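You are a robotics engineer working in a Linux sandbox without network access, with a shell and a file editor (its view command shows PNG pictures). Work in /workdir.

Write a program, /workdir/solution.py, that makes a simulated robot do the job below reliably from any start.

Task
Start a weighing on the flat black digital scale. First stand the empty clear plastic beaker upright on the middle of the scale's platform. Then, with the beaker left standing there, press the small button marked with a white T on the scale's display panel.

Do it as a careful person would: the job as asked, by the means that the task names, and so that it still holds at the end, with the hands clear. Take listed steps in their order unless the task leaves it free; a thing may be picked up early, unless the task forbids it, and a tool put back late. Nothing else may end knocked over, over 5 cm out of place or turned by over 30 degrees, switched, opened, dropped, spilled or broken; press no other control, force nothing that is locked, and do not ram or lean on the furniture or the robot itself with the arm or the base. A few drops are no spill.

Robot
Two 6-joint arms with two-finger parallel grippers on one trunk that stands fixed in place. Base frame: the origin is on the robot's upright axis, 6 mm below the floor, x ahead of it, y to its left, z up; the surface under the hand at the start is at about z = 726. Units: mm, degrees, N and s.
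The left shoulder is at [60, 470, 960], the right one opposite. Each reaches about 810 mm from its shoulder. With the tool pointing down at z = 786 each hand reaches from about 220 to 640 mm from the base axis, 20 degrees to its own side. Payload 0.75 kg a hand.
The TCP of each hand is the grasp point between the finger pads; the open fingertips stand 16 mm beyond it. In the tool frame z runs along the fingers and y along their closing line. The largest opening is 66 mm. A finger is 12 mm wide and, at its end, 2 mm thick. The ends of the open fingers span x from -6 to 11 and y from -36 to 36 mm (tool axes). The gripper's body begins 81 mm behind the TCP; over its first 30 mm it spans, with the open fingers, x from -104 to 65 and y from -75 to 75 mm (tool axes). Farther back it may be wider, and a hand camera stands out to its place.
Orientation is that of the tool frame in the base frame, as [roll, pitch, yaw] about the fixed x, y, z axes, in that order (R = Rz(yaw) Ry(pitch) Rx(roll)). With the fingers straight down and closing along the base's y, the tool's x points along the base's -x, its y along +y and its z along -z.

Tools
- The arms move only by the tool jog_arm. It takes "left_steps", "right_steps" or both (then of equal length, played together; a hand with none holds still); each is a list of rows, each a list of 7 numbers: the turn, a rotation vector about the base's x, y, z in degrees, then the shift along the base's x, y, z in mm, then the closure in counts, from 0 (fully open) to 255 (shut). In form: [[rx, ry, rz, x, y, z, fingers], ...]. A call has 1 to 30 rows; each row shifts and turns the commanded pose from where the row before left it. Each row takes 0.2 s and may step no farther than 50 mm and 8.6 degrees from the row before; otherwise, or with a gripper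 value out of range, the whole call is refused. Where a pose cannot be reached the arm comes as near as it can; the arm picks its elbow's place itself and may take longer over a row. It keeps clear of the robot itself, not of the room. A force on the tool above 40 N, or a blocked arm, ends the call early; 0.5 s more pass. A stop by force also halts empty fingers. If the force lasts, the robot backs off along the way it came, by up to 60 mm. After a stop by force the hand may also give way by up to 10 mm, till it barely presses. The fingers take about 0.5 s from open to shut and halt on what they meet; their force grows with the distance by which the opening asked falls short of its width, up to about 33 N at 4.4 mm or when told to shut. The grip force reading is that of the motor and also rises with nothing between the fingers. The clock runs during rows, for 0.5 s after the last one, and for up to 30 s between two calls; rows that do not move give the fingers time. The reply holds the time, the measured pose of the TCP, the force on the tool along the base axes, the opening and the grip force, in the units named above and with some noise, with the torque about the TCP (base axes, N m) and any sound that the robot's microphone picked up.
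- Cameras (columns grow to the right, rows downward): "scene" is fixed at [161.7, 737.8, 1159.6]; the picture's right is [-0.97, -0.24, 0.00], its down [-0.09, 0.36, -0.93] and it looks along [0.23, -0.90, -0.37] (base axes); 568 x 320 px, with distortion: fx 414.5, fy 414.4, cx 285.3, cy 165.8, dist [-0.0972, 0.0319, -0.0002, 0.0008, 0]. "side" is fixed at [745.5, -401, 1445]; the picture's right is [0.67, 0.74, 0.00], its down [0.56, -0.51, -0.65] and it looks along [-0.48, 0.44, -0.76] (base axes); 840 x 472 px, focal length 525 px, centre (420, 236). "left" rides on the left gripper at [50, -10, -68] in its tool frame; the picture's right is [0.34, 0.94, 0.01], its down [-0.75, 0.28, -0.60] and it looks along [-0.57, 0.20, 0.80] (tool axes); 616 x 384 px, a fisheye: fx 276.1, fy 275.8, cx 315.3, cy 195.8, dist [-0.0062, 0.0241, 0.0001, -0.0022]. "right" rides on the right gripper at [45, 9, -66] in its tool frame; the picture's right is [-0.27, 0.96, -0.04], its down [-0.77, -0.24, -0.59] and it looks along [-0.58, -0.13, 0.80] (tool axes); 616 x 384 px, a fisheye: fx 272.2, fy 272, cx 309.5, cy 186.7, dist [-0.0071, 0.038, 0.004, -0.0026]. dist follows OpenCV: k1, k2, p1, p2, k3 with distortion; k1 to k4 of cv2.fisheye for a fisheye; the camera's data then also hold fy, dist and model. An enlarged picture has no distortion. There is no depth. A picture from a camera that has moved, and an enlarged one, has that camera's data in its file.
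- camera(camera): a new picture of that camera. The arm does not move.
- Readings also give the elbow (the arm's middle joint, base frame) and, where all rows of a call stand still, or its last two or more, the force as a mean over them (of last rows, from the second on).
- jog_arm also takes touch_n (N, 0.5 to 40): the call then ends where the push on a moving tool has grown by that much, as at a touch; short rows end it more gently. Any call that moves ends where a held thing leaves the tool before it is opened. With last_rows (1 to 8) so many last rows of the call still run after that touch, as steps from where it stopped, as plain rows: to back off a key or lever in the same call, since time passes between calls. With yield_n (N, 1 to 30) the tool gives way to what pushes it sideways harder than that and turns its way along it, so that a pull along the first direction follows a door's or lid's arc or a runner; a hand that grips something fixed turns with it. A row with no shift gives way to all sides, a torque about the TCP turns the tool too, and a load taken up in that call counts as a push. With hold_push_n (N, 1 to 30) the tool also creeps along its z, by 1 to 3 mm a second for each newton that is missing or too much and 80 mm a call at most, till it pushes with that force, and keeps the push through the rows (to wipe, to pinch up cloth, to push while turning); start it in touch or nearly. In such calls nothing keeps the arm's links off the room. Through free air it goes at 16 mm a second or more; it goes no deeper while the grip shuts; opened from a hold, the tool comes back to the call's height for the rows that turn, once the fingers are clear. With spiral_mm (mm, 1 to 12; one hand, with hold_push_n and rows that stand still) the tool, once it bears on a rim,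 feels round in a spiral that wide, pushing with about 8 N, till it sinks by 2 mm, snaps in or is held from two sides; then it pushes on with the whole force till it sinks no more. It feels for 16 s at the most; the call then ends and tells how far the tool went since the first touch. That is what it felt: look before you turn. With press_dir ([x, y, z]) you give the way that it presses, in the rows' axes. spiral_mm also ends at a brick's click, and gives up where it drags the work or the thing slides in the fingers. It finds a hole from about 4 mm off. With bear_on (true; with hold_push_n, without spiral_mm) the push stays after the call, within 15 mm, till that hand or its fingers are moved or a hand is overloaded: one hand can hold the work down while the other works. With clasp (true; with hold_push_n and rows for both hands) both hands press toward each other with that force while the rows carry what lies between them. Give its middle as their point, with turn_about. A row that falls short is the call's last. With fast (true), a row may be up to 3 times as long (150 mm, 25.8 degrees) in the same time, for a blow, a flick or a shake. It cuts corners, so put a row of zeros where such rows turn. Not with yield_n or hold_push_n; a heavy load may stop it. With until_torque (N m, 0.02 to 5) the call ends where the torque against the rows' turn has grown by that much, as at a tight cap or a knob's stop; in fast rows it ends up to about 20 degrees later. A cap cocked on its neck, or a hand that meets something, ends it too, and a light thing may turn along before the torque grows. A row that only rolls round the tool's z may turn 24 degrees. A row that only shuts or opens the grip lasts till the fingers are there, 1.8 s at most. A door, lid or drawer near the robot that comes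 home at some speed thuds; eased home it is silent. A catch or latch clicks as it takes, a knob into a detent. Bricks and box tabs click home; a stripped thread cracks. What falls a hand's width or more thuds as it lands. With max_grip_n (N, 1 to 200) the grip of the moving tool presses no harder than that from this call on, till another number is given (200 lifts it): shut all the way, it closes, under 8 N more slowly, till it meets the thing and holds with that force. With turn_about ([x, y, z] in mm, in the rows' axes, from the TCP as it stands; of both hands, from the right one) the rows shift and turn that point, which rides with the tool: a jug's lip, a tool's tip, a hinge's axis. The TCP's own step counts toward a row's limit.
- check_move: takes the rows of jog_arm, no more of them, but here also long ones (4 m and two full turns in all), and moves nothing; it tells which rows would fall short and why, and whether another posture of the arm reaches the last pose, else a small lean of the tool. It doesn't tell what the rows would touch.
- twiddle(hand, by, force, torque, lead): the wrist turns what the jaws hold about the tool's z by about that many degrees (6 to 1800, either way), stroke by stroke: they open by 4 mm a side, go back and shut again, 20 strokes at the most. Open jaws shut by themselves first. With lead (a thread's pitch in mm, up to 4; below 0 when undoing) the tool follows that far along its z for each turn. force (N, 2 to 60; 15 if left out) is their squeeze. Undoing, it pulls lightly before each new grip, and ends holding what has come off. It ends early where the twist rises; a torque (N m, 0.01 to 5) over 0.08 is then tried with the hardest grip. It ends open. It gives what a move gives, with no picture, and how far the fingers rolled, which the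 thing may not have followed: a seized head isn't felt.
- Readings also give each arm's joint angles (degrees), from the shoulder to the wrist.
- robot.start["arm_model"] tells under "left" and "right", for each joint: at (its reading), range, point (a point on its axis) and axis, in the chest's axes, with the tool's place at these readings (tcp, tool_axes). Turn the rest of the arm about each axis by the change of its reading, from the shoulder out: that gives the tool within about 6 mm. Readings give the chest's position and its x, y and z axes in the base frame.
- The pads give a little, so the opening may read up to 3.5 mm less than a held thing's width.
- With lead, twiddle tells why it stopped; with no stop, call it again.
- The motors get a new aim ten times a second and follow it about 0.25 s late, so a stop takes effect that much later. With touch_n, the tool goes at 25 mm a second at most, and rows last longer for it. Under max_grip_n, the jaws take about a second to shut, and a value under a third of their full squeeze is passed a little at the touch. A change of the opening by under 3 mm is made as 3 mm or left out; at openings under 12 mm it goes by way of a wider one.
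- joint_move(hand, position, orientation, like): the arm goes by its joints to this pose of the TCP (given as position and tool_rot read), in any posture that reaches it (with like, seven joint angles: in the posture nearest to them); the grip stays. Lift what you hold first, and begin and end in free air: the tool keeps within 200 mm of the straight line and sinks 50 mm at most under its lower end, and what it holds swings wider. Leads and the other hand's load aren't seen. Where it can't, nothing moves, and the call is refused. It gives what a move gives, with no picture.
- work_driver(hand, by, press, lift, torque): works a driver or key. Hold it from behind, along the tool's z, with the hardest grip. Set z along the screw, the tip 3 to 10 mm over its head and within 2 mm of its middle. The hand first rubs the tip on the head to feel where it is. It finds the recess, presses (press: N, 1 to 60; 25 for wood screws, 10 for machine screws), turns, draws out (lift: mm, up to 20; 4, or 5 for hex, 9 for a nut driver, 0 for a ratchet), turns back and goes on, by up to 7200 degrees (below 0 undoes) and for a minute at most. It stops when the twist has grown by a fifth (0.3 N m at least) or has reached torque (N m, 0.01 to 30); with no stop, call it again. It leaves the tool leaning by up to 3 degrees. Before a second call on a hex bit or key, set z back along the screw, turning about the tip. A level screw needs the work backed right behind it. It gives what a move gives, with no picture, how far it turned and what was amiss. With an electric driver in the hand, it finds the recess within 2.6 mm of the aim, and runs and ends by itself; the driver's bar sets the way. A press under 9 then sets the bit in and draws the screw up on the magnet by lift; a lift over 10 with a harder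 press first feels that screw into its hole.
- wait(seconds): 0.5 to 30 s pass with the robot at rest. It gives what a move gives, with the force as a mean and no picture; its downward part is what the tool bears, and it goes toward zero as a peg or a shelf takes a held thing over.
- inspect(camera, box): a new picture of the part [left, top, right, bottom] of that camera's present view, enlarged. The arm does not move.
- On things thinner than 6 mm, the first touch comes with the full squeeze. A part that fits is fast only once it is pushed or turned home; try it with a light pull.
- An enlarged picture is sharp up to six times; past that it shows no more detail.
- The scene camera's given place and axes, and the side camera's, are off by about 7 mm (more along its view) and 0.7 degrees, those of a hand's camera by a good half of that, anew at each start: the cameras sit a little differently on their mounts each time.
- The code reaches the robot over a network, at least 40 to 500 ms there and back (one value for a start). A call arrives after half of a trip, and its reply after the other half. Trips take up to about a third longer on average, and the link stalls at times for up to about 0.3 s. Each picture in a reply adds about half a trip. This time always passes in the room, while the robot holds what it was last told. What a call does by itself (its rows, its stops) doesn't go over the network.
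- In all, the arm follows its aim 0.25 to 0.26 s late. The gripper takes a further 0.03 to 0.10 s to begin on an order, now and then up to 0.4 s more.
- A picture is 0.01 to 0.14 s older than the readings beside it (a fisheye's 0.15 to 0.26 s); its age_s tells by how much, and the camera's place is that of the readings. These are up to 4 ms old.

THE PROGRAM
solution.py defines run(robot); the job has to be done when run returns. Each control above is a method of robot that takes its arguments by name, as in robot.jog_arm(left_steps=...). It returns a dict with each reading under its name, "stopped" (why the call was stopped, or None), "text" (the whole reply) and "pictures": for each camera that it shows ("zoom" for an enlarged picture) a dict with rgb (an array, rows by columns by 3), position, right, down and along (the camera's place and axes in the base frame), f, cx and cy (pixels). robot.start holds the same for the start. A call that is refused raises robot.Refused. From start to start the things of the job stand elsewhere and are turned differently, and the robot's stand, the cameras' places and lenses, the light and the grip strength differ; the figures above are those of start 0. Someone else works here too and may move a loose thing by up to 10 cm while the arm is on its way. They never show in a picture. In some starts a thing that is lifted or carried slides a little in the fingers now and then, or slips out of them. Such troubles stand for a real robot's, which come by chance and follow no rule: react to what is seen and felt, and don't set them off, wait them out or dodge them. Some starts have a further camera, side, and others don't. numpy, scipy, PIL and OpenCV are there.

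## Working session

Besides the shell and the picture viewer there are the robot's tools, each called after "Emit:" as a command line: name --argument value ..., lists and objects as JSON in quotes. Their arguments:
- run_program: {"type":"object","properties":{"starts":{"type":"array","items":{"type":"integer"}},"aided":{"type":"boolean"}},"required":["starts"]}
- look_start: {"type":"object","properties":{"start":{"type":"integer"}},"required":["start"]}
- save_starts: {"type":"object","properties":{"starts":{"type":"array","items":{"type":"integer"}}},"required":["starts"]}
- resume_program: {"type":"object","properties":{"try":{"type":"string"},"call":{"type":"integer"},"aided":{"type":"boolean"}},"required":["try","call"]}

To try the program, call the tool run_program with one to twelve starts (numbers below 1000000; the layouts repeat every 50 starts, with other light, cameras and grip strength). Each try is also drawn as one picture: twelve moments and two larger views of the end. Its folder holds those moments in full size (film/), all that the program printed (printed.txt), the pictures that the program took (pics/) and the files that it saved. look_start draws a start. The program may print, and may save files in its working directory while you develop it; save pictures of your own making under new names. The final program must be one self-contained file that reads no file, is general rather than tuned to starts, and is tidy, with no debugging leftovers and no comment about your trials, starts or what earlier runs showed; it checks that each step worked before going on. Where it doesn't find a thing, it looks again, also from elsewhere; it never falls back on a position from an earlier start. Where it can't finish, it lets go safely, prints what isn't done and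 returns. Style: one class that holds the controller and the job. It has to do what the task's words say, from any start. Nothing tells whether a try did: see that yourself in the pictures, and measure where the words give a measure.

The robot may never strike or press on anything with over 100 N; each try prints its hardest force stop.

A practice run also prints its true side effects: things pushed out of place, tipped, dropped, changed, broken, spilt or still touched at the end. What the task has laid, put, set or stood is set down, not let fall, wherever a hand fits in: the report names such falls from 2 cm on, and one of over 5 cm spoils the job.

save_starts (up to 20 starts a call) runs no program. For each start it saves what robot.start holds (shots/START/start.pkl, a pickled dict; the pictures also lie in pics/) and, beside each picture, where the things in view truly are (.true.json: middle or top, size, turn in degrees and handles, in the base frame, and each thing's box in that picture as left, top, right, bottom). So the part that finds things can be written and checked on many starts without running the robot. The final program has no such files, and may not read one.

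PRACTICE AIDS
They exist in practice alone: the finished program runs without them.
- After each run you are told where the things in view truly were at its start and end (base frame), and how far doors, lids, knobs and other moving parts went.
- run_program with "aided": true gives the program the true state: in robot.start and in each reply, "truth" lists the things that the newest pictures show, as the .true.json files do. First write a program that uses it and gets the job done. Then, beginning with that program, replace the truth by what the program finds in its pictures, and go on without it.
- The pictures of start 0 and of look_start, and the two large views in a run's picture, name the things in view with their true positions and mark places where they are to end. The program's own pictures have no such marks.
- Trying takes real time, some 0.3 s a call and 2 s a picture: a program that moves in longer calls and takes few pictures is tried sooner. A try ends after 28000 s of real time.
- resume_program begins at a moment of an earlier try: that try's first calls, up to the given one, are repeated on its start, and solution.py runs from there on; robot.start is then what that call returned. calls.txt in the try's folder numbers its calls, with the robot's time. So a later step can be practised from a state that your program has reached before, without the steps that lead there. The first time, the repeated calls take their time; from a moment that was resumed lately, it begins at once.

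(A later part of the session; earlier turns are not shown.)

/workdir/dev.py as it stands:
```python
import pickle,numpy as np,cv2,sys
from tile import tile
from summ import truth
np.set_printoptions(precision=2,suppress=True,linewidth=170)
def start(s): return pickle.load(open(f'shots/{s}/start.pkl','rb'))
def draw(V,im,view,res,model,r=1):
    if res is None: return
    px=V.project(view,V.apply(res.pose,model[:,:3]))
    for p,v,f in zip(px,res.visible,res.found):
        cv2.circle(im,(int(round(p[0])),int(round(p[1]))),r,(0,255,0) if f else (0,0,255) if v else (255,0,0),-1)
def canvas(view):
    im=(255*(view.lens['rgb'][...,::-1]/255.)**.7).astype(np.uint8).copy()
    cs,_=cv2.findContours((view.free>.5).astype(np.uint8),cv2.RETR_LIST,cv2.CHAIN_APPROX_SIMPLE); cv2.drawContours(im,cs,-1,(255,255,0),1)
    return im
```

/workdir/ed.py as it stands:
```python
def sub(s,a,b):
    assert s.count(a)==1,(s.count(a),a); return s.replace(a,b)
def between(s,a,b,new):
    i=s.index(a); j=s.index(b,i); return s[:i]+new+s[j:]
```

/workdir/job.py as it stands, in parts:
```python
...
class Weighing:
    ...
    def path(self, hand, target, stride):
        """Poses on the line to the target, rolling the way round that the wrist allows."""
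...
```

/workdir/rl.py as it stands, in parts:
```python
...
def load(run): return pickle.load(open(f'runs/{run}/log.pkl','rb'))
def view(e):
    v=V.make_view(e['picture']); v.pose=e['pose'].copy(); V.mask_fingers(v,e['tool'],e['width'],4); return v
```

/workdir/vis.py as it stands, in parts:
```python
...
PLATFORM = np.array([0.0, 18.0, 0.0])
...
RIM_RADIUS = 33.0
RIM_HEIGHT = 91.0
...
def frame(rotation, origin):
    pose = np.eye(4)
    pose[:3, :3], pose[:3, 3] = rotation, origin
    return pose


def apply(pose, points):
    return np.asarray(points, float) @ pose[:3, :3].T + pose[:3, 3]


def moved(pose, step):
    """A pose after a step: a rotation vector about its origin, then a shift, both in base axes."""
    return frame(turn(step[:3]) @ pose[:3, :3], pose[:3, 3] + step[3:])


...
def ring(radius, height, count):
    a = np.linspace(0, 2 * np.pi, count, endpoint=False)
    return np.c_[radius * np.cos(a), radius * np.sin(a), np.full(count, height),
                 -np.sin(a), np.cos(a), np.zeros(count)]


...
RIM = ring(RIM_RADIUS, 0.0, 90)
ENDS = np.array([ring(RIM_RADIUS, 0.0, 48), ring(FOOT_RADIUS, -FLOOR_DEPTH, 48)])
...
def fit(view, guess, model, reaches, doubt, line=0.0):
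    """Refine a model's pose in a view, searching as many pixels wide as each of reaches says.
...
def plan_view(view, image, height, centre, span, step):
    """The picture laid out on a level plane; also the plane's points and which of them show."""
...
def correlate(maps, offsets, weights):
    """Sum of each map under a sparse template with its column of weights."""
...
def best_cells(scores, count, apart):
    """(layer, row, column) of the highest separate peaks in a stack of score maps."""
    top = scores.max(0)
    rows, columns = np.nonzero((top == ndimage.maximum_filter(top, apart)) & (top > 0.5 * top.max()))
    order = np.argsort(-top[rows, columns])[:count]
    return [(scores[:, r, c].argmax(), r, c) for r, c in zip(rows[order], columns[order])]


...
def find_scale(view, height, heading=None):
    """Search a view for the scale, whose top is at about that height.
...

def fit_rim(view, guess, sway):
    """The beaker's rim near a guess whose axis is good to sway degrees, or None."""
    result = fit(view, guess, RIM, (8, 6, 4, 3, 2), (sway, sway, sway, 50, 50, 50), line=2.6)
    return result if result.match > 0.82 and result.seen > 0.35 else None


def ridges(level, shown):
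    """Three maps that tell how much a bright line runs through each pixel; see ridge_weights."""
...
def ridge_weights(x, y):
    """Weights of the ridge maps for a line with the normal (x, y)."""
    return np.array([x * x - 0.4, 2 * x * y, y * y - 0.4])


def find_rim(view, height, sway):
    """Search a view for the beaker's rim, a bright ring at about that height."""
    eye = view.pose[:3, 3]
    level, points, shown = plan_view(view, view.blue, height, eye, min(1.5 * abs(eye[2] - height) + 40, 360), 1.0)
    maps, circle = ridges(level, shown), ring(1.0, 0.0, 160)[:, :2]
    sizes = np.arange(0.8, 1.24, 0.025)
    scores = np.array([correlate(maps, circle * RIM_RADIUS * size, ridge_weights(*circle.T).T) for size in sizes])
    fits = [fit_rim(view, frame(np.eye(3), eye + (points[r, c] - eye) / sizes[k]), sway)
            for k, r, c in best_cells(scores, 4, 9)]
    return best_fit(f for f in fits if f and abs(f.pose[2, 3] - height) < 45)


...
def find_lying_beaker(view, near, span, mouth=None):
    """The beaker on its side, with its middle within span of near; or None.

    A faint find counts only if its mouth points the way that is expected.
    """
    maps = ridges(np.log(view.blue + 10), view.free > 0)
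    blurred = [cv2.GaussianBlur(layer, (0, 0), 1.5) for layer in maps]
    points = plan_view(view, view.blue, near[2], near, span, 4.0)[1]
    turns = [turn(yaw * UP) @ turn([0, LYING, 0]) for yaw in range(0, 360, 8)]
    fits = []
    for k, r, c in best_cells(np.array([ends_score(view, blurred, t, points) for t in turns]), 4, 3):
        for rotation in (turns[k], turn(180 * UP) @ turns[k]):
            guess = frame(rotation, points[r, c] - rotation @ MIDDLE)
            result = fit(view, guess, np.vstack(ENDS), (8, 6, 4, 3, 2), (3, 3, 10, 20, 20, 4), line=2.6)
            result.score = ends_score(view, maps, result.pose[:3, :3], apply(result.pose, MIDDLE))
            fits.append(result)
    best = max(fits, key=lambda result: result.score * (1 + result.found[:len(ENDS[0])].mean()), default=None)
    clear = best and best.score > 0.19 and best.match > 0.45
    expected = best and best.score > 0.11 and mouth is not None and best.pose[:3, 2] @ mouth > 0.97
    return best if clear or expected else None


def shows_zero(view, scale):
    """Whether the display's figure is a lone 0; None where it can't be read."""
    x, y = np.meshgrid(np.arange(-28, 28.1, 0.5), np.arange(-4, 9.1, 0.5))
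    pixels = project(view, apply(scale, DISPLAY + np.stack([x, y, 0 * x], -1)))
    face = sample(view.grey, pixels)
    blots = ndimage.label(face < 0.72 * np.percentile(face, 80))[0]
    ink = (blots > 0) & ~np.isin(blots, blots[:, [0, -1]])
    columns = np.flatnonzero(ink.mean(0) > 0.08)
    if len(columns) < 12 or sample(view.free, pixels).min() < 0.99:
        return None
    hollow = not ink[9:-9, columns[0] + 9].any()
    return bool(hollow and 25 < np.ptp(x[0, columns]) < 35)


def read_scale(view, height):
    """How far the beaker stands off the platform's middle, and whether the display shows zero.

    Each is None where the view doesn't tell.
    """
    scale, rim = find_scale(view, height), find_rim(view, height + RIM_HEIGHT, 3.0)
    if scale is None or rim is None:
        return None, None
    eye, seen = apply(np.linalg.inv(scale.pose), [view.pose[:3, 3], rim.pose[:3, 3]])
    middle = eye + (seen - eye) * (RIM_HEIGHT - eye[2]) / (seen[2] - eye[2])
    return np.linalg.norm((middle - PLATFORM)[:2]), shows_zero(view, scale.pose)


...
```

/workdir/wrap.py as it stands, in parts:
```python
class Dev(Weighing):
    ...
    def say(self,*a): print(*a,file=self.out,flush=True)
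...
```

```bash
cd /workdir && sed -n 1,420p job.py
```

```text
def flat(v):
    return np.asarray(v, float) * [1, 1, 0]


def limited(v, length):
    return v * min(1.0, length / (np.linalg.norm(v) + 1e-9))


def foot(beaker):
    return apply(beaker, -RIM_HEIGHT * UP)


def lies(beaker):
    return beaker[2, 2] < 0.5


def heading(v):
    return np.degrees(np.arctan2(v[1], v[0]))


class Weighing:
    """The arm controller and the job. A step that fails raises RuntimeError and is tried anew."""

    def __init__(self, robot):
        self.robot = robot
        self.state = robot.start
        self.arms = robot.start["arm_model"]
        self.chest = frame(np.array(robot.start["chest axes"]).T, robot.start["chest position"])
        self.shoulder = {hand: apply(self.chest, self.arms[hand]["point"][1]) for hand in SIDES}
        self.opening = dict.fromkeys(SIDES, OPEN)
        self.lead = dict.fromkeys(SIDES, np.zeros(6))  # each joint's aim, within its friction band
        self.level = dict.fromkeys(SIDES, np.eye(3))  # turns the tool as read into the tool as seen
        self.mount = dict.fromkeys(SIDES, np.eye(4))  # corrects the camera's place on the hand
        self.mount_seen = dict.fromkeys(SIDES, 0.5)
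        self.counter = COUNTER_GUESS
        self.scale = None
        self.beaker = None
        self.load = None
        self.standing = False

    # ---- Moving ----

    def tool(self, hand, levelled=True):
        rotation = Rotation.from_euler("xyz", self.state[hand + "_tool_rot"], degrees=True).as_matrix()
        return frame(self.level[hand] @ rotation if levelled else rotation, self.state[hand + "_position"])

    def joints(self, hand):
        return np.array(self.state[hand + "_joint angles"])[JOINTS]

    def jacobian(self, hand, angles):
        """The tool's step for one degree of each joint."""
        arm, pose, axes, pivots = self.arms[hand], self.chest, [], []
        for index, angle in zip(JOINTS, angles):
            axis, point = unit(np.array(arm["axis"][index])), np.array(arm["point"][index])
            axes.append(pose[:3, :3] @ axis)
            pivots.append(apply(pose, point))
            rotation = turn(axis * (angle - arm["at"][index]))
            pose = pose @ frame(rotation, point - rotation @ point)
        return np.hstack([axes, np.radians(np.cross(axes, apply(pose, arm["tcp"]) - pivots))]).T

    def wrist(self, hand, pose):
        """The way from the shoulder to the wrist at a pose of the tool."""
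        return apply(pose, -HAND_LENGTH * UP) - self.shoulder[hand]

    def eased(self, hand, pose):
        """The pose, drawn back toward the shoulder if it lies beyond the arm's easy stretch."""
        wrist = self.wrist(hand, pose)
        spread = np.sqrt(STRETCH ** 2 - wrist[2] ** 2)
        return frame(pose[:3, :3], pose[:3, 3] - flat(wrist) + limited(flat(wrist), spread))

    def path(self, hand, target, stride):
        """Poses on the line to the target, rolling the way round that the wrist allows."""
        ends = []
        for pose in (self.tool(hand), target):
            lean = swing(-UP, pose[:3, 2])
            middle = heading(pose[:3, 3] - self.shoulder[hand]) - 130 * SIDES[hand]
            yaw = middle + (heading(turn(-lean) @ pose[:3, 0]) - middle + 180) % 360 - 180
            ends.append(np.r_[lean, yaw, pose[:3, 3]])
        change = ends[1] - ends[0]
        count = int(max(np.linalg.norm(change[4:]) / stride, np.linalg.norm(change[:4]) / 6.5)) + 2
        return [frame(turn(p[:3]) @ turn(p[3] * UP) @ np.diag([1.0, -1.0, -1.0]), p[4:])
                for p in np.linspace(*ends, count)]

    def jog(self, hand, steps, **options):
        closure = round(255 * (1 - self.opening[hand] / OPEN))
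        rows = [[*map(float, step), closure] for step in steps]
        for first in range(0, len(rows), 30):
            self.state = self.robot.jog_arm(**{hand + "_steps": rows[first:first + 30]}, **options)
            if self.state["stopped"]:
                self.lead[hand] = np.zeros(6)
                raise RuntimeError(self.state["stopped"])

    def move(self, hand, target, stride):
        """Go straight to a pose. A joint that reverses is first led across its friction band."""
        poses, angles, lead, steps = self.path(hand, target, stride), self.joints(hand), self.lead[hand], []
        for before, after in zip(poses, poses[1:]):
            shoulder_band = 0.25 + 0.0018 * np.linalg.norm(flat(self.wrist(hand, after)))
            band = np.array([0.15, shoulder_band, 0.48, 0.15, 0.28, 0.18])
            jacobian, step = self.jacobian(hand, angles), difference(after, before)
            change = np.linalg.solve(jacobian.T @ jacobian + 1e-4 * np.eye(6), jacobian.T @ step)
            wanted = np.clip(lead + 10 * change, -band, band)
            step += jacobian @ (wanted - lead)
            parts = int(max(np.linalg.norm(step[:3]) / 8.4, np.linalg.norm(step[3:]) / 48, abs(change[2]) / 5)) + 1
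            steps += [step / parts] * parts
            angles, lead = angles + change, wanted
        self.jog(hand, steps)
        short = np.linalg.lstsq(self.jacobian(hand, self.joints(hand)), difference(target, self.tool(hand)),
                                rcond=1e-3)[0]
        self.lead[hand] = np.clip(lead + short, -band, band)

    def reach(self, hand, target, stride=10.0, within=2.5):
        """Move, and correct by the readings till the tool is at the target."""
        for _ in range(4):
            self.move(hand, target, stride)
            error = difference(target, self.tool(hand))
            if np.linalg.norm(error[3:]) < within and np.linalg.norm(error[:3]) < within:
                return
        if np.linalg.norm(error[3:]) > within + 15:
            raise RuntimeError(f"the {hand} arm falls short")

    def travel(self, hand, target, within=15.0):
        """Go to a pose above the work, rising first if the hand is down among the things."""
        tool = self.tool(hand)
        clear = self.counter + SCALE_HEIGHT + RIM_HEIGHT + 70
        if tool[2, 3] < clear - 20:
            self.move(hand, self.eased(hand, raised(tool, clear - tool[2, 3])), 15.0)
        self.opening[hand] = OPEN
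        self.reach(hand, target, 30.0, within)

    def grip(self, hand, opening, squeeze=SQUEEZE):
        self.opening[hand] = opening
        self.jog(hand, [np.zeros(6)] * 3, max_grip_n=squeeze)

    def attitude(self, hand, point, lean, skew=22.0):
        """Fingers leaning away from the shoulder with the camera on top, where it looks down.

        The skew keeps the wrist's roll off its stop.
        """
        yaw = heading(point - self.shoulder[hand]) - skew * SIDES[hand]
        return turn(yaw * UP) @ turn([0, -lean, 0]) @ np.diag([1.0, -1.0, -1.0])

    def distance(self, hand, point):
        return np.linalg.norm(flat(point - self.shoulder[hand]))

    def nearer_hand(self, point):
        return min(SIDES, key=lambda hand: self.distance(hand, point))

    def park(self, hand):
        place = self.shoulder[hand] + [330, -90 * SIDES[hand], 40]
        if np.linalg.norm(self.tool(hand)[:3, 3] - place) > 30:
            self.travel(hand, frame(self.attitude(hand, place, 15), place), 25.0)

    def hover(self, hand, point, height=250.0):
        """Bring the hand's camera over a point, or as near as the arm reaches."""
        rotation = self.attitude(hand, point, LEANS[0])
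        pose = frame(rotation, flat(point) + (self.counter + height) * UP - 30 * unit(flat(rotation[:, 2])))
        self.park(OTHER[hand])
        self.travel(hand, self.eased(hand, pose))

    # ---- Looking ----

    def look(self, hand, picture=None):
        """A view from the hand's camera, whose place is corrected by where the fingertips show."""
        view = make_view(picture or self.robot.camera(camera=hand)["pictures"][hand])
        read, width = self.tool(hand, levelled=False), self.state[hand + "_width"]
        if self.mount_seen[hand] < 0.97 and width > OPEN - 2:
            fingers = fit_fingers(view, read, width)
            if fingers.seen > self.mount_seen[hand]:
                self.mount[hand], self.mount_seen[hand] = np.linalg.inv(fingers.pose) @ read, fingers.seen
        view.pose = self.tool(hand) @ self.mount[hand] @ np.linalg.inv(read) @ view.pose
        mask_fingers(view, self.tool(hand), width, 4)
        return view

    def level_by(self, hand, view, pose):
        """Correct the hand's tilt, and the view's, by a thing that stands level; returns its pose."""
        rotation, pivot = turn(swing(pose[:3, 2], UP)), self.tool(hand)[:3, 3]
        correction = frame(rotation, pivot - rotation @ pivot)
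        self.level[hand] = rotation @ self.level[hand]
        view.pose = correction @ view.pose
        return correction @ pose

    def see_scale(self, hand, view):
        result = find_scale(view, self.counter + SCALE_HEIGHT)
        if result and result.seen > 0.7:
            self.scale = self.level_by(hand, view, result.pose)
            self.counter = self.scale[2, 3] - SCALE_HEIGHT
        elif result:
            self.scale = result.pose
        return result is not None

    def see_beaker(self, hand, view):
        """Look for the beaker standing, and else for it lying under the hand."""
        result = find_beaker(view, self.counter + RIM_HEIGHT + SCALE_HEIGHT / 2)
        if result is None or foot(result.pose)[2] < self.counter - 22:
            result = find_lying_beaker(view, flat(self.tool(hand)[:3, 3]) + (self.counter + RIM_RADIUS) * UP, 170)
        if result:
            self.beaker = result.pose
        return result is not None

    def track_scale(self, view):
        """Follow the scale in a close view that shows only part of it."""
        yaw = heading(self.scale[:3, 0])
        result = (fit_scale(view, frame(turn(yaw * UP), self.scale[:3, 3]), TRACKED)
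                  or find_scale(view, self.scale[2, 3], yaw))
        if result:
            self.scale = result.pose
        return result is not None

    def search(self, see, near, name, hand=None):
        """Look over near, then over the rest of the counter, till see finds its thing."""
        spots = [np.array([x, y, 0.0]) for x in (340, 450, 560) for y in (-320, -160, 0, 160, 320)]
        spots.sort(key=lambda spot: np.linalg.norm(flat(spot - near)))
        for index, spot in enumerate([near] + spots):
            looker = hand if hand and index == 0 else self.nearer_hand(spot)
            self.hover(looker, spot)
            view = self.look(looker)
            if see(looker, view):
                return view
        raise RuntimeError(f"{name} is nowhere to be seen")

    def survey(self):
        """Know roughly where both things are, and where each camera sits on its hand."""
        middle = (self.shoulder["left"] + self.shoulder["right"]) / 2 + [390, 0, 0]
        for hand in SIDES:
            if self.mount_seen[hand] < 0.85:
                self.park(hand)
                self.look(hand)
        if self.scale is None:
            self.search(self.see_scale, middle, "the scale")
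        if self.beaker is None:
            self.search(self.see_beaker, middle, "the beaker")

    def overview(self, hand):
        """See the whole scale from above with that hand."""
        for _ in range(3):
            before = self.scale[:3, 3]
            view = self.search(self.see_scale, before, "the scale", hand)
            if np.linalg.norm(flat(self.scale[:3, 3] - before)) < 40:
                break
        return view

    def locate_beaker(self, hand=None):
        self.search(self.see_beaker, apply(self.beaker, MIDDLE), "the beaker", hand)

    def beaker_stands(self, hand, within):
        """Whether the beaker stands upright within so many mm of the platform's middle."""
        self.standing = False
        if not self.see_beaker(hand, self.overview(hand)):
            self.locate_beaker()
        offset = apply(np.linalg.inv(self.scale), self.beaker[:3, 3]) - PLATFORM - RIM_HEIGHT * UP
        self.standing = np.linalg.norm(flat(offset)) < within and abs(offset[2]) < 15
        return self.standing

    # ---- The beaker ----

    def span(self, lean):
        """How far from a shoulder the beaker may stand, for a hand that comes down on it with that lean."""
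        sine, cosine = np.sin(np.radians(lean)), np.cos(np.radians(lean))
        rise = self.counter + RIM_HEIGHT + 100 + HAND_LENGTH * cosine - self.chest[2, 3]
        return np.sqrt(STRETCH ** 2 - rise ** 2) + np.hypot(HAND_LENGTH * sine, RIM_RADIUS)

    def lean_for(self, hand, points):
        """The least lean with which that hand gets to all these points."""
        needed = max(self.distance(hand, point) for point in points)
        if needed > self.span(LEANS[-1]) + OVERSTRETCH:
            raise RuntimeError("the beaker or the scale is out of reach")
        return next((lean for lean in LEANS if needed <= self.span(lean)), LEANS[-1])

    def plan(self):
        """The hand for the next carry, and whether it gets as far as the platform."""
        ends = foot(self.beaker), apply(self.scale, PLATFORM)
        least = max(self.distance(self.nearer_hand(point), point) for point in ends)
        needed, hand = min((max(self.distance(hand, point) for point in ends), hand) for hand in SIDES)
        direct = needed <= max(least, self.span(LEANS[1]) - 8)
        return hand if direct else self.nearer_hand(ends[0]), direct

    def gap_to_scale(self, points):
        outside = np.abs(apply(np.linalg.inv(self.scale), points)[..., :2]) - SCALE_HALF
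        return np.linalg.norm(np.maximum(outside, 0), axis=-1)

    def handover_spot(self, view):
        """A bare place on the counter, clear of the scale, that both hands reach."""
        middle = (self.shoulder["left"] + self.shoulder["right"]) / 2
        level, points, shown = plan_view(view, view.grey, self.counter, middle + [390, 0, 0], 260, 4.0)
        busy = shown & (np.hypot(*np.gradient(cv2.GaussianBlur(level, (0, 0), 1.0))) > 0.08)
        cost = np.max([np.linalg.norm(flat(points - shoulder), axis=-1) for shoulder in self.shoulder.values()], 0)
        cost += 25 * (ndimage.distance_transform_edt(~busy) * 4.0 < RIM_RADIUS + 10)
        cost[self.gap_to_scale(points) < FOOT_RADIUS + 35] = np.inf
        cost[points[..., 0] < middle[0] + 280] = np.inf
        return points.reshape(-1, 3)[cost.argmin()]

    def pinch_pose(self, hand, lean):
        """The tool astride the beaker's wall, with the beaker on the camera's side."""
        rotation = self.attitude(hand, self.beaker[:3, 3], lean)
        depth = PINCH_DEPTHS[LEANS.index(lean)]
        ahead = (depth + 4) / 2 * np.tan(np.radians(lean + 14)) * unit(flat(rotation[:, 2]))
        tips = self.beaker[:3, 3] + SIDES[hand] * (RIM_RADIUS - 3) * rotation[:, 1] + ahead - depth * UP
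        return frame(rotation, tips - rotation @ TIP)

    def pick_up(self, hand, goal):
        """Come down on the beaker in stages, looking at each, and pinch its wall."""
        heights, slack, stage = (110, 40, 0), (30, 10, 5), 0
        self.park(OTHER[hand])
        for _ in range(12):
            if heights[stage]:
                lean = self.lean_for(hand, (foot(self.beaker), goal))
            aim = self.pinch_pose(hand, lean)
            if stage == 0:
                self.travel(hand, raised(aim, heights[0]))
            else:
                self.opening[hand] = STRADDLE
                self.reach(hand, raised(aim, heights[stage]))
            view = self.look(hand)
            result = find_beaker(view, self.beaker[2, 3])
            if result is None:
                self.locate_beaker(hand)
                raise RuntimeError("the beaker was not where it had been seen")
            self.beaker = result.pose
            if result.aligned and np.linalg.norm(swing(result.pose[:3, 2], UP)) < 7:
                self.beaker = self.level_by(hand, view, result.pose)
            if np.linalg.norm(self.pinch_pose(hand, lean)[:3, 3] - aim[:3, 3]) > 45:
                raise RuntimeError("the beaker has been moved")
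            miss = np.linalg.norm(raised(self.pinch_pose(hand, lean), heights[stage])[:3, 3] - self.tool(hand)[:3, 3])
            if miss < slack[stage]:
                stage += 1
            elif miss > 14:
                stage = 0
            if stage == len(heights):
                self.take(hand, SQUEEZE, lean)
                return
        raise RuntimeError("the fingers did not get astride the beaker's wall")

    def take(self, hand, squeeze, lean=None):
        """Shut the fingers: on the beaker's wall with that lean, or with none round its body."""
        self.load = SimpleNamespace(hand=hand, lean=lean, origin=foot(self.beaker),
                                    pose=np.linalg.inv(self.tool(hand)) @ self.beaker)
        self.standing = False
        self.grip(hand, 0.0, squeeze)
        self.check_grip()

    def check_grip(self):
        if self.state[self.load.hand + "_width"] < (0.8 if self.load.lean else 1.7 * FOOT_RADIUS):
            raise RuntimeError("the beaker is not between the fingers")

    def carried(self):
        return self.tool(self.load.hand) @ self.load.pose

    def see_load(self):
        """See how the beaker hangs in the fingers; returns the view with its rim masked."""
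        self.check_grip()
        view, expected = self.look(self.load.hand), self.carried()
        result = find_beaker(view, expected[2, 3], sway=10.0)
        if result is None or np.linalg.norm(result.pose[:3, 3] - expected[:3, 3]) > 25:
            raise RuntimeError("the beaker does not show in the fingers")
        self.load.pose = np.linalg.inv(self.tool(self.load.hand)) @ result.pose
        view.free = without_rim(view, result.pose)
        return view

    def carry(self, point, within=3.0):
        """Bring the beaker's foot to a point, turning the hand to right it as far as the arm reaches."""
        load = self.load
        attitude = self.attitude(load.hand, point, load.lean)
        righting = swing(attitude @ load.pose[:3, 2], UP)
        for most in (18, 12, 6, 0):
            rotation = turn(limited(righting, most)) @ attitude
            pose = frame(rotation, point - rotation @ foot(load.pose))
            if np.linalg.norm(self.wrist(load.hand, pose)) < STRETCH + OVERSTRETCH / 2:
                break
        self.reach(load.hand, pose, 14.0, within)
        self.check_grip()

    def carry_over(self, point):
        """Carry the beaker over a point, just clear of the scale, in legs with a look after each.

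        Returns the last view.
        """
        above = flat(point) + (self.scale[2, 3] + CLEARANCE) * UP
        for _ in range(12):
            way = above - foot(self.carried())
            leg = way * UP if way[2] > 7 and np.linalg.norm(flat(way)) > 10 else limited(way, 130)
            self.carry(foot(self.carried()) + leg, 5.0)
            view = self.see_load()
            if np.linalg.norm(flat(above - foot(self.carried()))) < 8:
                return view
        raise RuntimeError("the beaker does not get to where it should go")

    def set_down(self, point):
        """Lower the beaker till it meets the surface at that point, and let go of it."""
        hand = self.load.hand
        self.carry(point + 7 * UP)
        bearing = self.state[hand + "_force"][2]
        for _ in range(6):
            miss = point - foot(self.carried())
            self.move(hand, moved(self.tool(hand), np.r_[0, 0, 0, 0.5 * flat(miss) - 2.5 * UP]), 2.0)
            gap = foot(self.carried())[2] - point[2]
            pushing = self.state[hand + "_force"][2] - max(bearing, 5) > 3.5
            if gap < -3 or (pushing and gap < 5):
                break
        self.release()

    def lower(self):
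        """Bring the beaker straight down, however it hangs, to the counter or the scale."""
        self.check_grip()
        ends = apply(self.carried(), np.vstack(ENDS)[:, :3])
        gap = (ends[:, 2] - self.counter - SCALE_HEIGHT * (self.gap_to_scale(ends) == 0)).min()
        self.reach(self.load.hand, raised(self.tool(self.load.hand), 3 - gap), 5.0, 4.0)

    def release(self):
        """Open the fingers and draw them clear: up from the wall, or square off the body, as the rim is too wide."""
        load, self.beaker, self.load = self.load, self.carried(), None
        self.grip(load.hand, STRADDLE if load.lean else OPEN)
        tool, axis = self.tool(load.hand), self.beaker[:3, 2]
        way = UP if load.lean else unit(np.cross(axis, np.cross(axis, tool[:3, 2])))
        self.move(load.hand, frame(tool[:3, :3], tool[:3, 3] + 70 * (flat(way) + max(way[2], 0.1) * UP)), 12.0)

    def transfer(self):
        """Carry the beaker onto the platform, or toward the other hand; returns the hand if it got there."""
        hand, direct = self.plan()
```

```bash
cd /workdir && sed -n 418,625p job.py; cat wrap.py; cat st.py; cat ed.py; cat rl.py; ls
```

```text
    def transfer(self):
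        """Carry the beaker onto the platform, or toward the other hand; returns the hand if it got there."""
        hand, direct = self.plan()
        planned = self.scale[:3, 3]
        spot = self.handover_spot(self.overview(hand))
        if np.linalg.norm(self.scale[:3, 3] - planned) > 40:
            return None
        self.pick_up(hand, apply(self.scale, PLATFORM) if direct else spot)
        if not direct:
            if self.track_scale(self.carry_over(spot)) and self.gap_to_scale(spot) < FOOT_RADIUS + 5:
                raise RuntimeError("the scale is in the way of the handover")
            self.set_down(flat(spot) + self.load.origin[2] * UP)
            return None
        for _ in range(4):
            goal = apply(self.scale, PLATFORM)
            places = apply(self.scale, PLATFORM + [[0, 0, 0], [0, 25, 0], [0, -25, 0]])
            if not any(self.track_scale(self.carry_over(place)) for place in places):
                raise RuntimeError("the scale does not show under the beaker")
            if np.linalg.norm(flat(apply(self.scale, PLATFORM) - goal)) < 14:
                self.set_down(apply(self.scale, PLATFORM))
                return hand
        raise RuntimeError("the beaker did not get over the platform's middle")

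    def clasp_pose(self, hand, back):
        """The open fingers round the lying beaker's middle, or so far back from there with it in view.

        The hand comes from the mouth's side if that faces the shoulder, and else from above.
        """
        middle, mouth = apply(self.beaker, MIDDLE), unit(flat(self.beaker[:3, 2]))
        outward = unit(flat(middle - self.shoulder[hand]))
        facing = mouth @ outward < 0
        for share in np.arange(0, 1.1, 0.1):
            along = turn(np.cross(36 * limited(share * outward - facing * mouth, 1.1), UP)) @ -UP
            closing = unit(np.cross(along, mouth if facing else -mouth))
            rotation = np.c_[np.cross(closing, along), closing, along]
            if np.linalg.norm(self.wrist(hand, frame(rotation, middle - 60 * along))) < STRETCH:
                break
        return frame(rotation, middle + rotation @ [0.45 * max(back - 30, 0), 0, -4 - back])

    def clasp(self, hand):
        """Come down on the lying beaker in stages, looking at each, and take it round its middle."""
        self.travel(hand, raised(self.clasp_pose(hand, 110), 40))
        for back in (110, 80, 60, 60, 60):
            self.reach(hand, self.clasp_pose(hand, back), 20.0, back / 20)
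            result = find_lying_beaker(self.look(hand), apply(self.beaker, MIDDLE), 50, self.beaker[:3, 2])
            if result is None:
                raise RuntimeError("the lying beaker does not show under the hand")
            self.beaker = result.pose
            miss = difference(self.clasp_pose(hand, 60), self.tool(hand))
            if np.linalg.norm(miss[3:]) < 10 and np.linalg.norm(miss[:3]) < 10:
                self.reach(hand, self.clasp_pose(hand, 30), 5.0)
                self.reach(hand, self.clasp_pose(hand, 0), 5.0)
                self.take(hand, SQUEEZE / 2)
                return
        raise RuntimeError("the hand did not get over the lying beaker")

    def stand_up(self):
        """Stand the lying beaker on the counter, or first lay it with its mouth toward the shoulder."""
        hand = self.nearer_hand(apply(self.beaker, MIDDLE))
        spot = self.handover_spot(self.overview(hand))
        self.locate_beaker(hand)
        if not lies(self.beaker) or self.nearer_hand(apply(self.beaker, MIDDLE)) != hand:
            return
        self.park(OTHER[hand])
        self.clasp(hand)
        mouth = self.load.pose[:3, 2]
        rotation = self.attitude(hand, spot, 40)
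        if (rotation @ mouth)[2] < np.cos(np.radians(22)):
            rotation = self.attitude(hand, spot, 0, 180 if mouth[0] > 0 else 30)
        for pose in (self.tool(hand), frame(rotation, spot)):
            self.reach(hand, raised(pose, self.counter + 100 - pose[2, 3]), 12.0, 6.0)
            self.check_grip()
        self.lower()
        self.release()

    def stand_beaker(self):
        goal = apply(self.scale, PLATFORM)
        hand = self.nearer_hand(goal) if np.linalg.norm(flat(foot(self.beaker) - goal)) < 50 else None
        for attempt in range(8):
            if hand and self.beaker_stands(hand, 12 + attempt):
                return
            hand = self.stand_up() if lies(self.beaker) else self.transfer()
        raise RuntimeError("the beaker does not stand on the platform's middle")

    # ---- The button ----

    def press_pose(self, hand, height):
        """The fingertips so high over the button, with the hand leaning away from the beaker."""
        button = apply(self.scale, BUTTON)
        axis = np.cross(unit(flat(apply(self.scale, PLATFORM) - button)), UP)
        for lean in (12, 20, 28):
            rotation = turn(lean * axis) @ self.attitude(hand, button, 0, 36)
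            pose = frame(rotation, button - rotation @ (TIP - [1.5, 0, 0]))
            if np.linalg.norm(self.wrist(hand, pose)) < STRETCH:
                break
        return raised(pose, height)

    def watch(self, hand):
        """Post a hand beside the scale, with its camera on the beaker."""
        goal = apply(self.scale, PLATFORM)
        place = flat(goal) - 190 * unit(flat(goal - self.shoulder[hand])) + (self.counter + 300) * UP
        self.travel(hand, self.eased(hand, frame(self.attitude(hand, goal, 48), place)))

    def aim_at_button(self, hand):
        """Come down in stages till the fingertips are just over the button, while the other hand watches."""
        self.watch(OTHER[hand])
        self.travel(hand, self.press_pose(hand, 120))
        for height in (45, 12, 12, 12, 12, 12):
            if not self.track_scale(self.look(hand)):
                raise RuntimeError("the scale does not show under the hand")
            miss = self.press_pose(hand, 12)[:3, 3] - self.tool(hand)[:3, 3]
            if np.linalg.norm(flat(miss)) > 45:
                raise RuntimeError("the scale has been moved")
            offset, _ = read_scale(self.look(OTHER[hand]), self.scale[2, 3])
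            if offset is not None and offset > 26:
                raise RuntimeError("the beaker has left the platform's middle")
            if np.linalg.norm(flat(miss)) < 3.5 and abs(miss[2]) < 7:
                return
            self.reach(hand, self.press_pose(hand, height))
        raise RuntimeError("the fingertips did not get over the button")

    def press_tare(self, hand):
        """Press one step past the button's click, or till it bottoms out; tells whether it clicked."""
        self.aim_at_button(hand)
        self.grip(hand, 0.0)
        clicked = False
        for _ in range(24):
            height = self.tool(hand)[2, 3] - self.press_pose(hand, 0)[2, 3]
            if height < -12 or self.state[hand + "_force"][2] > 28:
                break
            self.move(hand, self.press_pose(hand, height - (7 if clicked else 3)), 3.0)
            if clicked:
                break
            clicked = "click" in str(self.state.get("heard"))
        self.move(hand, self.press_pose(hand, 70), 15.0)
        self.park(hand)
        return clicked

    def tare(self):
        """Press the button, and see that the beaker still stands and that the display shows zero."""
        hand = self.nearer_hand(apply(self.scale, BUTTON))
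        clicked = self.press_tare(hand)
        offset, zero = read_scale(self.look(OTHER[hand]), self.scale[2, 3])
        if not zero or offset > 18:
            if not self.beaker_stands(hand, 20):
                raise RuntimeError("the beaker has left the platform's middle")
            zero = shows_zero(self.look(hand), self.scale)
        if not (clicked if zero is None else zero):
            raise RuntimeError("the display has not gone to zero")

    # ---- The job ----

    def attempt(self, step):
        """Run a step; tells whether it went through."""
        try:
            step()
        except (RuntimeError, self.robot.Refused) as trouble:
            print(f"Setback: {trouble}")
            return False
        return True

    def put_back(self):
        self.check_grip()
        for point in (foot(self.carried()), self.load.origin):
            self.carry(flat(point) + (self.scale[2, 3] + CLEARANCE) * UP, 5.0)
        self.set_down(self.load.origin)

    def let_go(self):
        """Empty the hand after a setback: a beaker that is still held is set down, if possible where it stood."""
        if self.load and self.load.lean:
            self.attempt(self.put_back)
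        if self.load:
            self.attempt(self.lower)
            self.attempt(self.release)

    def work(self):
        self.survey()
        self.stand_beaker()
        self.tare()

    def run(self):
        for hand in SIDES:
            view = self.look(hand, self.robot.start["pictures"].get(hand))
            self.see_scale(hand, view)
            if self.beaker is None:
                self.see_beaker(hand, view)
        for _ in range(12):
            done = self.attempt(self.work)
            if done:
                break
            self.let_go()
        for hand in SIDES:
            self.attempt(lambda: self.park(hand))
        if done:
            print("Done: the beaker stands on the scale and the scale is tared.")
        elif self.standing:
            print("Not done: the beaker was stood on the scale, but the scale is not tared.")
        else:
            print("Not done: the beaker is not seen standing on the platform's middle, so no weighing is started.")


def run(robot):
    Weighing(robot).run()


class Dev(Weighing):
    def __init__(self, robot):
        super().__init__(robot); self.log=[]; self.truth={}; self.note(robot.start); self.tag=''
        self.out=open('log.txt','w')
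        np.set_printoptions(precision=1,suppress=True,linewidth=200)
        for name in 'overview pick_up see_load carry set_down release beaker_stands aim_at_button press_tare plan handover_spot grip track_scale search stand_up see_beaker clasp lower take off_centre'.split():
            if hasattr(self,name): self.wrap(name)
        g=globals(); rs=g['read_scale']
        def logged(*a):
            r=rs(*a); self.log[-1]['tag']='off_centre'; self.say(self.state['time'],'off_centre',f'{r[0]}'.split('.')[0]+str(r[1])[0],self.tr()); return r
        g['read_scale']=logged
    def say(self,*a): print(*a,file=self.out,flush=True)
    def note(self,r):
        for t in r.get('truth',[]): self.truth[t['name']]=t
    def tr(self):
        b=self.truth.get('plastic beaker'); p=self.truth.get('kitchen scale pan')
        return '' if not(b and p) else f"| B {b['centre']} {b['tilt']} {b['foot_top_z'][0]} P {p['top']}".replace('.0','')
    def wrap(self,name):
        f=getattr(self,name)
        def g(*a,**k):
            self.tag=name; x=''
            try: r=f(*a,**k)
            except Exception as e:
                self.say(self.state['time'],name,'RAISED',e,self.tr()); raise
            if name in('plan','off_centre','handover_spot','track_scale'): x=r
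            if name in('see_beaker','clasp') and self.beaker is not None: x=f'{r} {apply(self.beaker,-46*UP)} {heading(self.beaker[:3,2])%360:.0f} {self.beaker[2,2]:.2f}'
            if name in('overview','track_scale'): x=f'{x} goal {apply(self.scale,PLATFORM)} lev {[Rotation.from_matrix(l).as_rotvec(degrees=True)[:2].round(1).tolist() for l in self.level.values()]}'
            if name=='beaker_stands': x=f'{r} {apply(np.linalg.inv(self.scale), self.beaker[:3, 3]) - PLATFORM - RIM_HEIGHT * UP}'
            if name=='pick_up': x=f'lean {self.load.lean}'
            if self.load: x=f"{x} foot {foot(self.carried())} tilt {swing(UP,self.carried()[:3,2])[:2]} inhand {self.load.pose[:3,3]} w {self.state[self.load.hand+'_width']} {self.state[self.load.hand+'_grasp_force']}"
            self.say(self.state['time'],name,x,self.tr()); return r
        setattr(self,name,g)
    def jog(self,hand,steps,**o):
        try: super().jog(hand,steps,**o)
        finally: self.note(self.state); self.fmax=max(getattr(self,'fmax',0),np.linalg.norm(self.state[hand+'_force']))
    def move(self,hand,target,stride):
        super().move(hand,target,stride)
        self.say('    .',hand[0],self.tool(hand)[:3,3],difference(self.tool(hand),target),'F',self.state[hand+'_force'],self.joints(hand)[3:],self.state.get('heard',''),self.tr())
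    def look(self,hand,picture=None):
        if picture is None:
            r=self.robot.camera(camera=hand); self.note(r); picture=r['pictures'][hand]
        v=super().look(hand,picture)
        self.log.append(dict(tag=self.tag,time=self.state['time'],hand=hand,picture=picture,pose=v.pose.copy(),tool=self.tool(hand),width=self.state[hand+'_width'],truth=dict(self.truth),scale=self.scale,beaker=self.beaker,counter=self.counter))
        self.say('    look',len(self.log)-1,hand,'%.2f'%self.mount_seen[hand])
        return v


def run(robot):
    import pickle
    j=Dev(robot)
    try: j.run()
    finally: pickle.dump(j.log,open('log.pkl','wb'))
import re,sys,glob,numpy as np
for d in sorted(glob.glob(f'runs/{sys.argv[1]}_*'),key=lambda s:int(s.split('start')[1])):
    out=[]; t=open(d+'/log.txt').read()
    for l in t.split('\n'):
        if l.startswith(' ') or not l: continue
        w=l.split(); m=re.search(r'\| B \[(.*?)\] (\d+) (\d+)',l); ww=re.search(r' w ([\d.]+)',l)
        if l=='KNOCKED': out=['K']; continue
        if 'RAISED' in l: out.append('!'+w[1]); continue
        if not m: continue
        if w[1]=='pick_up': out.append(f"p{w[3][:2]}:{m[2]}w{ww[1]}")
        if w[1]=='carry': out.append(m[2])
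        if w[1] in('clasp','lower'): out.append(f"{w[1]}{m[2]}")
        if w[1]=='release': out.append(f'R{m[2]} |')
        if w[1]=='see_beaker' and w[2]=='False': out.append('?')
        if w[1]=='off_centre': out.append('o'+w[2].split('.')[0])
        if w[1]=='plan': out.append(w[2][2]+('D' if 'True' in w[3] else 'H'))
    F=[np.linalg.norm(eval(x)) for x in re.findall(r'F (\[.*?\])',t)]
    print(d.split('start')[1],' '.join(out),'F%.0f'%max(F))
def sub(s,a,b):
    assert s.count(a)==1,(s.count(a),a); return s.replace(a,b)
def between(s,a,b,new):
    i=s.index(a); j=s.index(b,i); return s[:i]+new+s[j:]
import pickle,numpy as np,cv2,sys,importlib
from dev import *
import vis as V
def load(run): return pickle.load(open(f'runs/{run}/log.pkl','rb'))
def view(e):
    v=V.make_view(e['picture']); v.pose=e['pose'].copy(); V.mask_fingers(v,e['tool'],e['width'],4); return v
camlib.py
ctl.py
dev.py
e1.py
e2.py
e3.py
e4.py
e5.py
e6.py
e7.py
ed.py
job.py
job_v1.py
job_v2.py
job_v3.py
knock.py
ly.py
ly_in.py
m1.py
m10.py
m11.py
m2.py
m3.py
m3b.py
m4.py
m5.py
m6.py
m7.py
m8.py
m9.py
mont.py
pics
rl.py
runs
shots
solution.py
st.py
start0
summ.py
t1.py
t10.py
t11.py
t12.py
t13.py
t2.py
t3.py
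t4.py
t5.py
t6.py
t7.py
t8.py
t9.py
tile.py
vis.py
vis_v2.py
vis_v3.py
wrap.py
```

```bash
cd /workdir && cat t7.py; echo ------; cat t12.py; echo ------; cat t13.py; ls runs | wc -l; ls runs | tail -30; nproc
```

```text
from rl import *
from vis import *
import glob
def cands(view,near,span):
    maps = ridges(np.log(view.blue + 10), view.free > 0)
    blurred = [cv2.GaussianBlur(layer, (0, 0), 1.5) for layer in maps]
    points = plan_view(view, view.blue, near[2], near, span, 4.0)[1]
    turns = [turn(yaw * UP) @ turn([0, LYING, 0]) for yaw in range(0, 360, 8)]
    fits = []
    for k, r, c in best_cells(np.array([ends_score(view, blurred, t, points) for t in turns]), 4, 3):
        for rotation in (turns[k], turn(180 * UP) @ turns[k]):
            guess = frame(rotation, points[r, c] - rotation @ MIDDLE)
            result = fit(view, guess, np.vstack(ENDS), (8, 6, 4, 3, 2), (3, 3, 10, 20, 20, 4), line=2.6)
            result.score = ends_score(view, maps, result.pose[:3, :3], apply(result.pose, MIDDLE))
            fits.append(result)
    return sorted(fits,key=lambda f:-f.score)
import rl
for r in sys.argv[1:]:
    for i,e in enumerate(load(r)):
        t=e['truth'].get('plastic beaker')
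        if not t or t['tilt']<60: continue
        v=rl.view(e); c=np.array(t['centre'],float); near=c*[1,1,0]+(e['counter']+33)*UP
        d=np.linalg.norm(c-v.pose[:3,3])
        if d>350: continue
        s=f'{r[-2:]} {i} d{d:.0f}'
        for f in cands(v,near,50)[:3]:
            s+=f" | {(apply(f.pose,-46*UP)-c).round().astype(int)} {np.degrees(np.arctan2(f.pose[1,2],f.pose[0,2])):.0f} sc{f.score:.2f} m{f.match:.2f} rim{f.found[:48].sum()/max(1,f.visible[:48].sum()):.2f}"
        print(s)
------
import rl,glob,os,collections
from vis import *
from multiprocessing import Pool
cv2.setNumThreads(1)
def fs(view, guess, doubt, thr, drop):
    eye = apply(np.linalg.inv(guess), view.pose[:3, 3])
    facing = (unit(eye - SCALE_EDGES[:, :3]) * np.cross(UP, SCALE_EDGES[:, 3:])).sum(1)
    E=SCALE_EDGES.copy()
    if drop: E[facing>0,2]=-drop
    model = np.vstack([DISPLAY_EDGES, E[facing < thr]])
    slack = 1.8 * view.lens["f"] / max(eye[2], 80)
    result = fit(view, guess, model, np.maximum((20, 14, 9, 6, 4, 3, 2), slack), doubt)
    count = len(DISPLAY_EDGES)
    result.display = result.found[:count].mean()
    tangents = model[result.found, 3:5]
    pinned = np.linalg.eigvalsh(tangents.T @ tangents)[0] > 6
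    agrees = result.match > 0.8 and result.visible[:count].mean() - result.display < 0.3
    return result if pinned and agrees else None
VAR=[(0.3,0),(0.15,0),(0.05,0),(0.3,18),(0.15,18)]
def one(r):
    out=[]; L=rl.load(r)[:40]
    for i,e in enumerate(L):
        sc=L[min(i+1,len(L)-1)]['scale']
        if sc is None: continue
        v=rl.view(e); h=e['tool'][2,3]-e['counter']; d=np.linalg.norm((sc[:3,3]-e['tool'][:3,3])[:2])
        kind='start' if i<2 else 'high' if h>225 and d<250 else 'carry' if e['width']<20 and d<70 else 'press' if e['width']>60 and np.linalg.norm((apply(sc,BUTTON)-e['tool'][:3,3])[:2])<30 else None
        if not kind: continue
        g=frame(turn(np.degrees(np.arctan2(sc[1,0],sc[0,0]))*UP),sc[:3,3]+[2,-2,1])
        R=[fs(v,g,UNKNOWN if kind in('start','high') else TRACKED,*a) for a in VAR]
        out.append((kind,[(1,x.match,x.visible[:len(DISPLAY_EDGES)].mean()-x.display) if x else (0,np.nan,np.nan) for x in R]))
    return out
rs=[os.path.basename(d) for d in sorted(glob.glob('runs/009_*')+glob.glob('runs/01[0456]_*')+glob.glob('runs/008_*')) if os.path.exists(d+'/log.pkl')]
with Pool(2) as p: R=sum(p.map(one,rs),[])
np.set_printoptions(precision=3)
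for k in('start','high','carry','press'):
    A=np.array([x for kk,x in R if kk==k]); print(k,len(A),A[...,0].sum(0),np.nanmean(A[...,1],0),np.nanmean(A[...,2],0))
------
import rl,glob,os,collections,pickle
from vis import *
from multiprocessing import Pool
cv2.setNumThreads(1)
def one(r):
    out=[]; L=rl.load(r)[:60]; pressed=False
    for i,e in enumerate(L):
        sc=e['scale']
        if e['tag']=='grip' and sc is not None and np.linalg.norm((apply(sc,BUTTON)-e['tool'][:3,3])[:2])<30: pressed=True
        if i<2 or sc is None or e['tool'][2,3]-e['counter']<225 or np.linalg.norm((sc[:3,3]-e['tool'][:3,3])[:2])>(250 if e['tag']=='off_centre' else 70): continue
        on=np.linalg.norm((np.array(e['truth']['plastic beaker']['centre'])-e['truth']['kitchen scale pan']['top'])[:2])<30
        if not on: continue
        v=rl.view(e); g=frame(turn(np.degrees(np.arctan2(sc[1,0],sc[0,0]))*UP),sc[:3,3]); f=fit_scale(v,g,UNKNOWN) or find_scale(v,sc[2,3])
        if not f: print('noscale',r,i,e['tag']); continue
        x, y = np.meshgrid(np.arange(-34, 34.1, 0.5), np.arange(15, -15.1, -0.5))
        face=sample(v.grey,project(v, apply(f.pose, DISPLAY + np.stack([x, y, 0 * x], -1))))
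        out.append((r,e['tag'],shows_zero(v,f.pose),face,pressed))
    return out
rs=[os.path.basename(d) for d in sorted(glob.glob('runs/00[89]_*')+glob.glob('runs/01[045678]_*')) if os.path.exists(d+'/log.pkl')]
with Pool(2) as p: R=sum(p.map(one,rs),[])
pickle.dump(R,open('/tmp/faces.pkl','wb'))
print(collections.Counter((t,z,p) for _,t,z,_,p in R))
bad=[x for x in R if x[2]!=x[4]]; print([(x[0],x[2]) for x in bad])
show=(bad+[x for x in R if x[1]=='off_centre'][::3]+R)[:20]
cv2.imwrite('/tmp/o.png',cv2.resize(np.vstack([np.hstack([x[3]/x[3].max()*255 for x in show[k:k+5]]) for k in range(0,20,5)]),None,fx=1.3,fy=1.3).astype(np.uint8))
91
014_start32
014_start50
015_start104
015_start106
015_start113
015_start114
015_start117
015_start125
016_start104
016_start117
016_start132
017_start57
017_start60
017_start69
017_start71
017_start85
018_start57
018_start58
018_start69
018_start73
018_start76
018_start82
018_start85
019_start53
019_start62
019_start66
019_start77
019_start80
019_start82
019_start85
2
```

```bash
cd /workdir && cp vis.py vis_v4.py && cp job.py job_v4.py && cat > t14.py <<'EOF'
import rl,glob,os,collections,pickle
import vis as V
from vis import *
from multiprocessing import Pool
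cv2.setNumThreads(1)
def cands(view,height):
    eye = view.pose[:3, 3]
    level, points, shown = plan_view(view, view.blue, height, eye, min(1.5 * abs(eye[2] - height) + 40, 360), 1.0)
    maps, circle = ridges(level, shown), ring(1.0, 0.0, 160)[:, :2]
    sizes = np.arange(0.8, 1.24, 0.025)
    scores = np.array([correlate(maps, circle * RIM_RADIUS * size, ridge_weights(*circle.T).T) for size in sizes])
    return [fit(view, frame(np.eye(3), eye + (points[r, c] - eye) / sizes[k]), RIM, (8, 6, 4, 3, 2), (3,3,3, 50, 50, 50), line=2.6) for k, r, c in best_cells(scores, 4, 9)]
def one(r):
    out=[]
    for i,e in enumerate(rl.load(r)):
        if e['tag']!='off_centre' or e['tool'][2,3]-e['counter']<225: continue
        v=rl.view(e); h=e['scale'][2,3]; s=find_scale(v,h)
        true=np.linalg.norm((np.array(e['truth']['plastic beaker']['centre'])-e['truth']['kitchen scale pan']['top'])[:2])
        if not s: out.append(f'{r} {i} noscale'); continue
        t=f'{r} {i} true{true:.0f}'
        for f in cands(v,h+RIM_HEIGHT):
            eye, seen = apply(np.linalg.inv(s.pose), [v.pose[:3, 3], f.pose[:3, 3]])
            m = eye + (seen - eye) * (RIM_HEIGHT - eye[2]) / (seen[2] - eye[2])
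            if f.match>0.55: t+=f' | o{np.linalg.norm((m - PLATFORM)[:2]):.0f} z{seen[2]-91:.0f} m{f.match:.2f} s{f.seen:.2f}'
        out.append(t)
    return out[-1:]
rs=[os.path.basename(d) for d in sorted(glob.glob('runs/01[6789]_*')) if os.path.exists(d+'/log.pkl')]
with Pool(2) as p: print('\n'.join(sum(p.map(one,rs),[])))
EOF
time python3 t14.py
```

```text
016_start104 26 true6 | o10 z-3 m1.00 s1.00
016_start117 20 true5 | o5 z5 m0.82 s0.82
016_start132 18 true5 | o4 z5 m1.00 s1.00
017_start60 32 true4 | o6 z4 m1.00 s1.00
017_start71 37 true3 | o1 z5 m0.98 s0.98
018_start57 47 true2 | o4 z4 m1.00 s1.00
018_start69 35 true2 | o0 z4 m1.00 s1.00
018_start73 42 true4 | o2 z4 m0.99 s0.99
018_start76 35 true2 | o2 z4 m0.73 s0.73
019_start53 30 true1 | o1 z4 m0.74 s0.74
019_start62 31 true4 | o3 z4 m1.00 s1.00
019_start77 38 true4 | o2 z4 m1.00 s1.00
019_start80 30 true4 | o5 z5 m0.74 s0.74
019_start85 35 true5 | o6 z4 m0.78 s0.78
real	1m2.119s
user	1m53.643s
sys	0m2.308s
```

```bash
cd /workdir && python3 - <<'EOF'
from ed import *
s=open('vis.py').read()
s=sub(s,'''def fit_rim(view, guess, sway):
    """The beaker's rim near a guess whose axis is good to sway degrees, or None."""
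    result = fit(view, guess, RIM, (8, 6, 4, 3, 2), (sway, sway, sway, 50, 50, 50), line=2.6)
    return result if result.match > 0.82 and result.seen > 0.35 else None''','''def fit_rim(view, guess, sway, match=0.82):
    """The beaker's rim near a guess whose axis is good to sway degrees; None if less of it matches."""
    result = fit(view, guess, RIM, (8, 6, 4, 3, 2), (sway, sway, sway, 50, 50, 50), line=2.6)
    return result if result.match > match and result.seen > 0.35 else None''')
s=sub(s,'def find_rim(view, height, sway):','def find_rim(view, height, sway, match=0.82):')
s=sub(s,'/ sizes[k]), sway)','/ sizes[k]), sway, match)')
s=sub(s,'find_rim(view, height + RIM_HEIGHT, 3.0)','find_rim(view, height + RIM_HEIGHT, 3.0, match=0.65)')
s=between(s,'    best = max(fits, key=lambda result: result.score','\n\ndef shows_zero','''    fits.sort(key=lambda f: -f.score * (1 + f.found[:len(ENDS[0])].mean()))
    clear = [f for f in fits[:1] if f.score > 0.19 and f.match > 0.45]
    expected = [f for f in fits if f.score > 0.11 and mouth is not None and f.pose[:3, 2] @ mouth > 0.97]
    return next(iter(clear + expected), None)
''')
open('vis.py','w').write(s)
EOF
python3 t7.py 019_start66 | tail -8
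cat > e8.py <<'EOF'


class Exp(Dev):
    """Shift the belief about the scale, which is the same as the scale having been moved."""
    def __init__(self, robot):
        super().__init__(robot); self.todo={'pick_up','aim'}
        self.rng=np.random.default_rng(int(abs(robot.start['left_position'][0])*10))
    def jolt(self,key):
        if key in self.todo:
            self.todo.discard(key); a=self.rng.uniform(0,6.28); d=self.rng.uniform(50,100)
            step=np.r_[0,0,self.rng.uniform(-25,25),d*np.cos(a),d*np.sin(a),0]
            self.scale=moved(self.scale,step); print('jolt',key,step.round()); self.say('JOLT jolt',step)
    def take(self,*a,**k):
        super().take(*a,**k); self.jolt('pick_up')
    def watch(self,hand):
        self.jolt('aim'); super().watch(hand)


def run(robot):
    import pickle
    j=Exp(robot)
    try: j.run()
    finally: pickle.dump(j.log,open('log.pkl','wb'))
EOF
cat vis.py job.py wrap.py e8.py > solution.py; python3 -c "import solution"
```

```text
66 21 d320 | [ 0 -4  6] 94 sc0.34 m0.51 rim0.67 | [13 -3  7] 95 sc0.24 m0.44 rim0.50 | [13 -3  7] 95 sc0.23 m0.44 rim0.50
66 22 d203 | [27 10 10] -57 sc0.19 m0.24 rim0.12 | [ 29 -27   4] -57 sc0.16 m0.39 rim0.40 | [ 25 -19   9] 123 sc0.14 m0.19 rim0.12
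66 23 d338 | [ -4 -10   6] 92 sc0.39 m0.71 rim0.77 | [  7 -13   7] -90 sc0.00 m0.19 rim0.25
66 24 d300 | [ 6 -5  5] 93 sc0.36 m0.62 rim0.85 | [ 6 -5  5] 93 sc0.35 m0.64 rim0.85 | [37 -3  9] 93 sc0.17 m0.37 rim0.74
66 25 d202 | [31  4  9] -58 sc0.18 m0.29 rim0.21 | [29 -8  8] -57 sc0.11 m0.27 rim0.27 | [ 22 -30   8] 130 sc0.09 m0.20 rim0.15
66 26 d339 | [  0 -11   5] 92 sc0.37 m0.67 rim0.73 | [ -3 -11  14] -89 sc0.20 m0.47 rim0.21 | [  2 -12  16] -88 sc0.19 m0.49 rim0.21
66 27 d316 | [ 8 -6  7] 93 sc0.36 m0.69 rim0.90 | [11 -3  6] -87 sc0.33 m0.65 rim0.38 | [ 6 -3  5] -87 sc0.33 m0.67 rim0.38
66 28 d200 | [31  6  8] -57 sc0.17 m0.29 rim0.19 | [ 2 20  8] 92 sc0.16 m0.28 rim0.19 | [14  9 13] -73 sc0.15 m0.27 rim0.23
```

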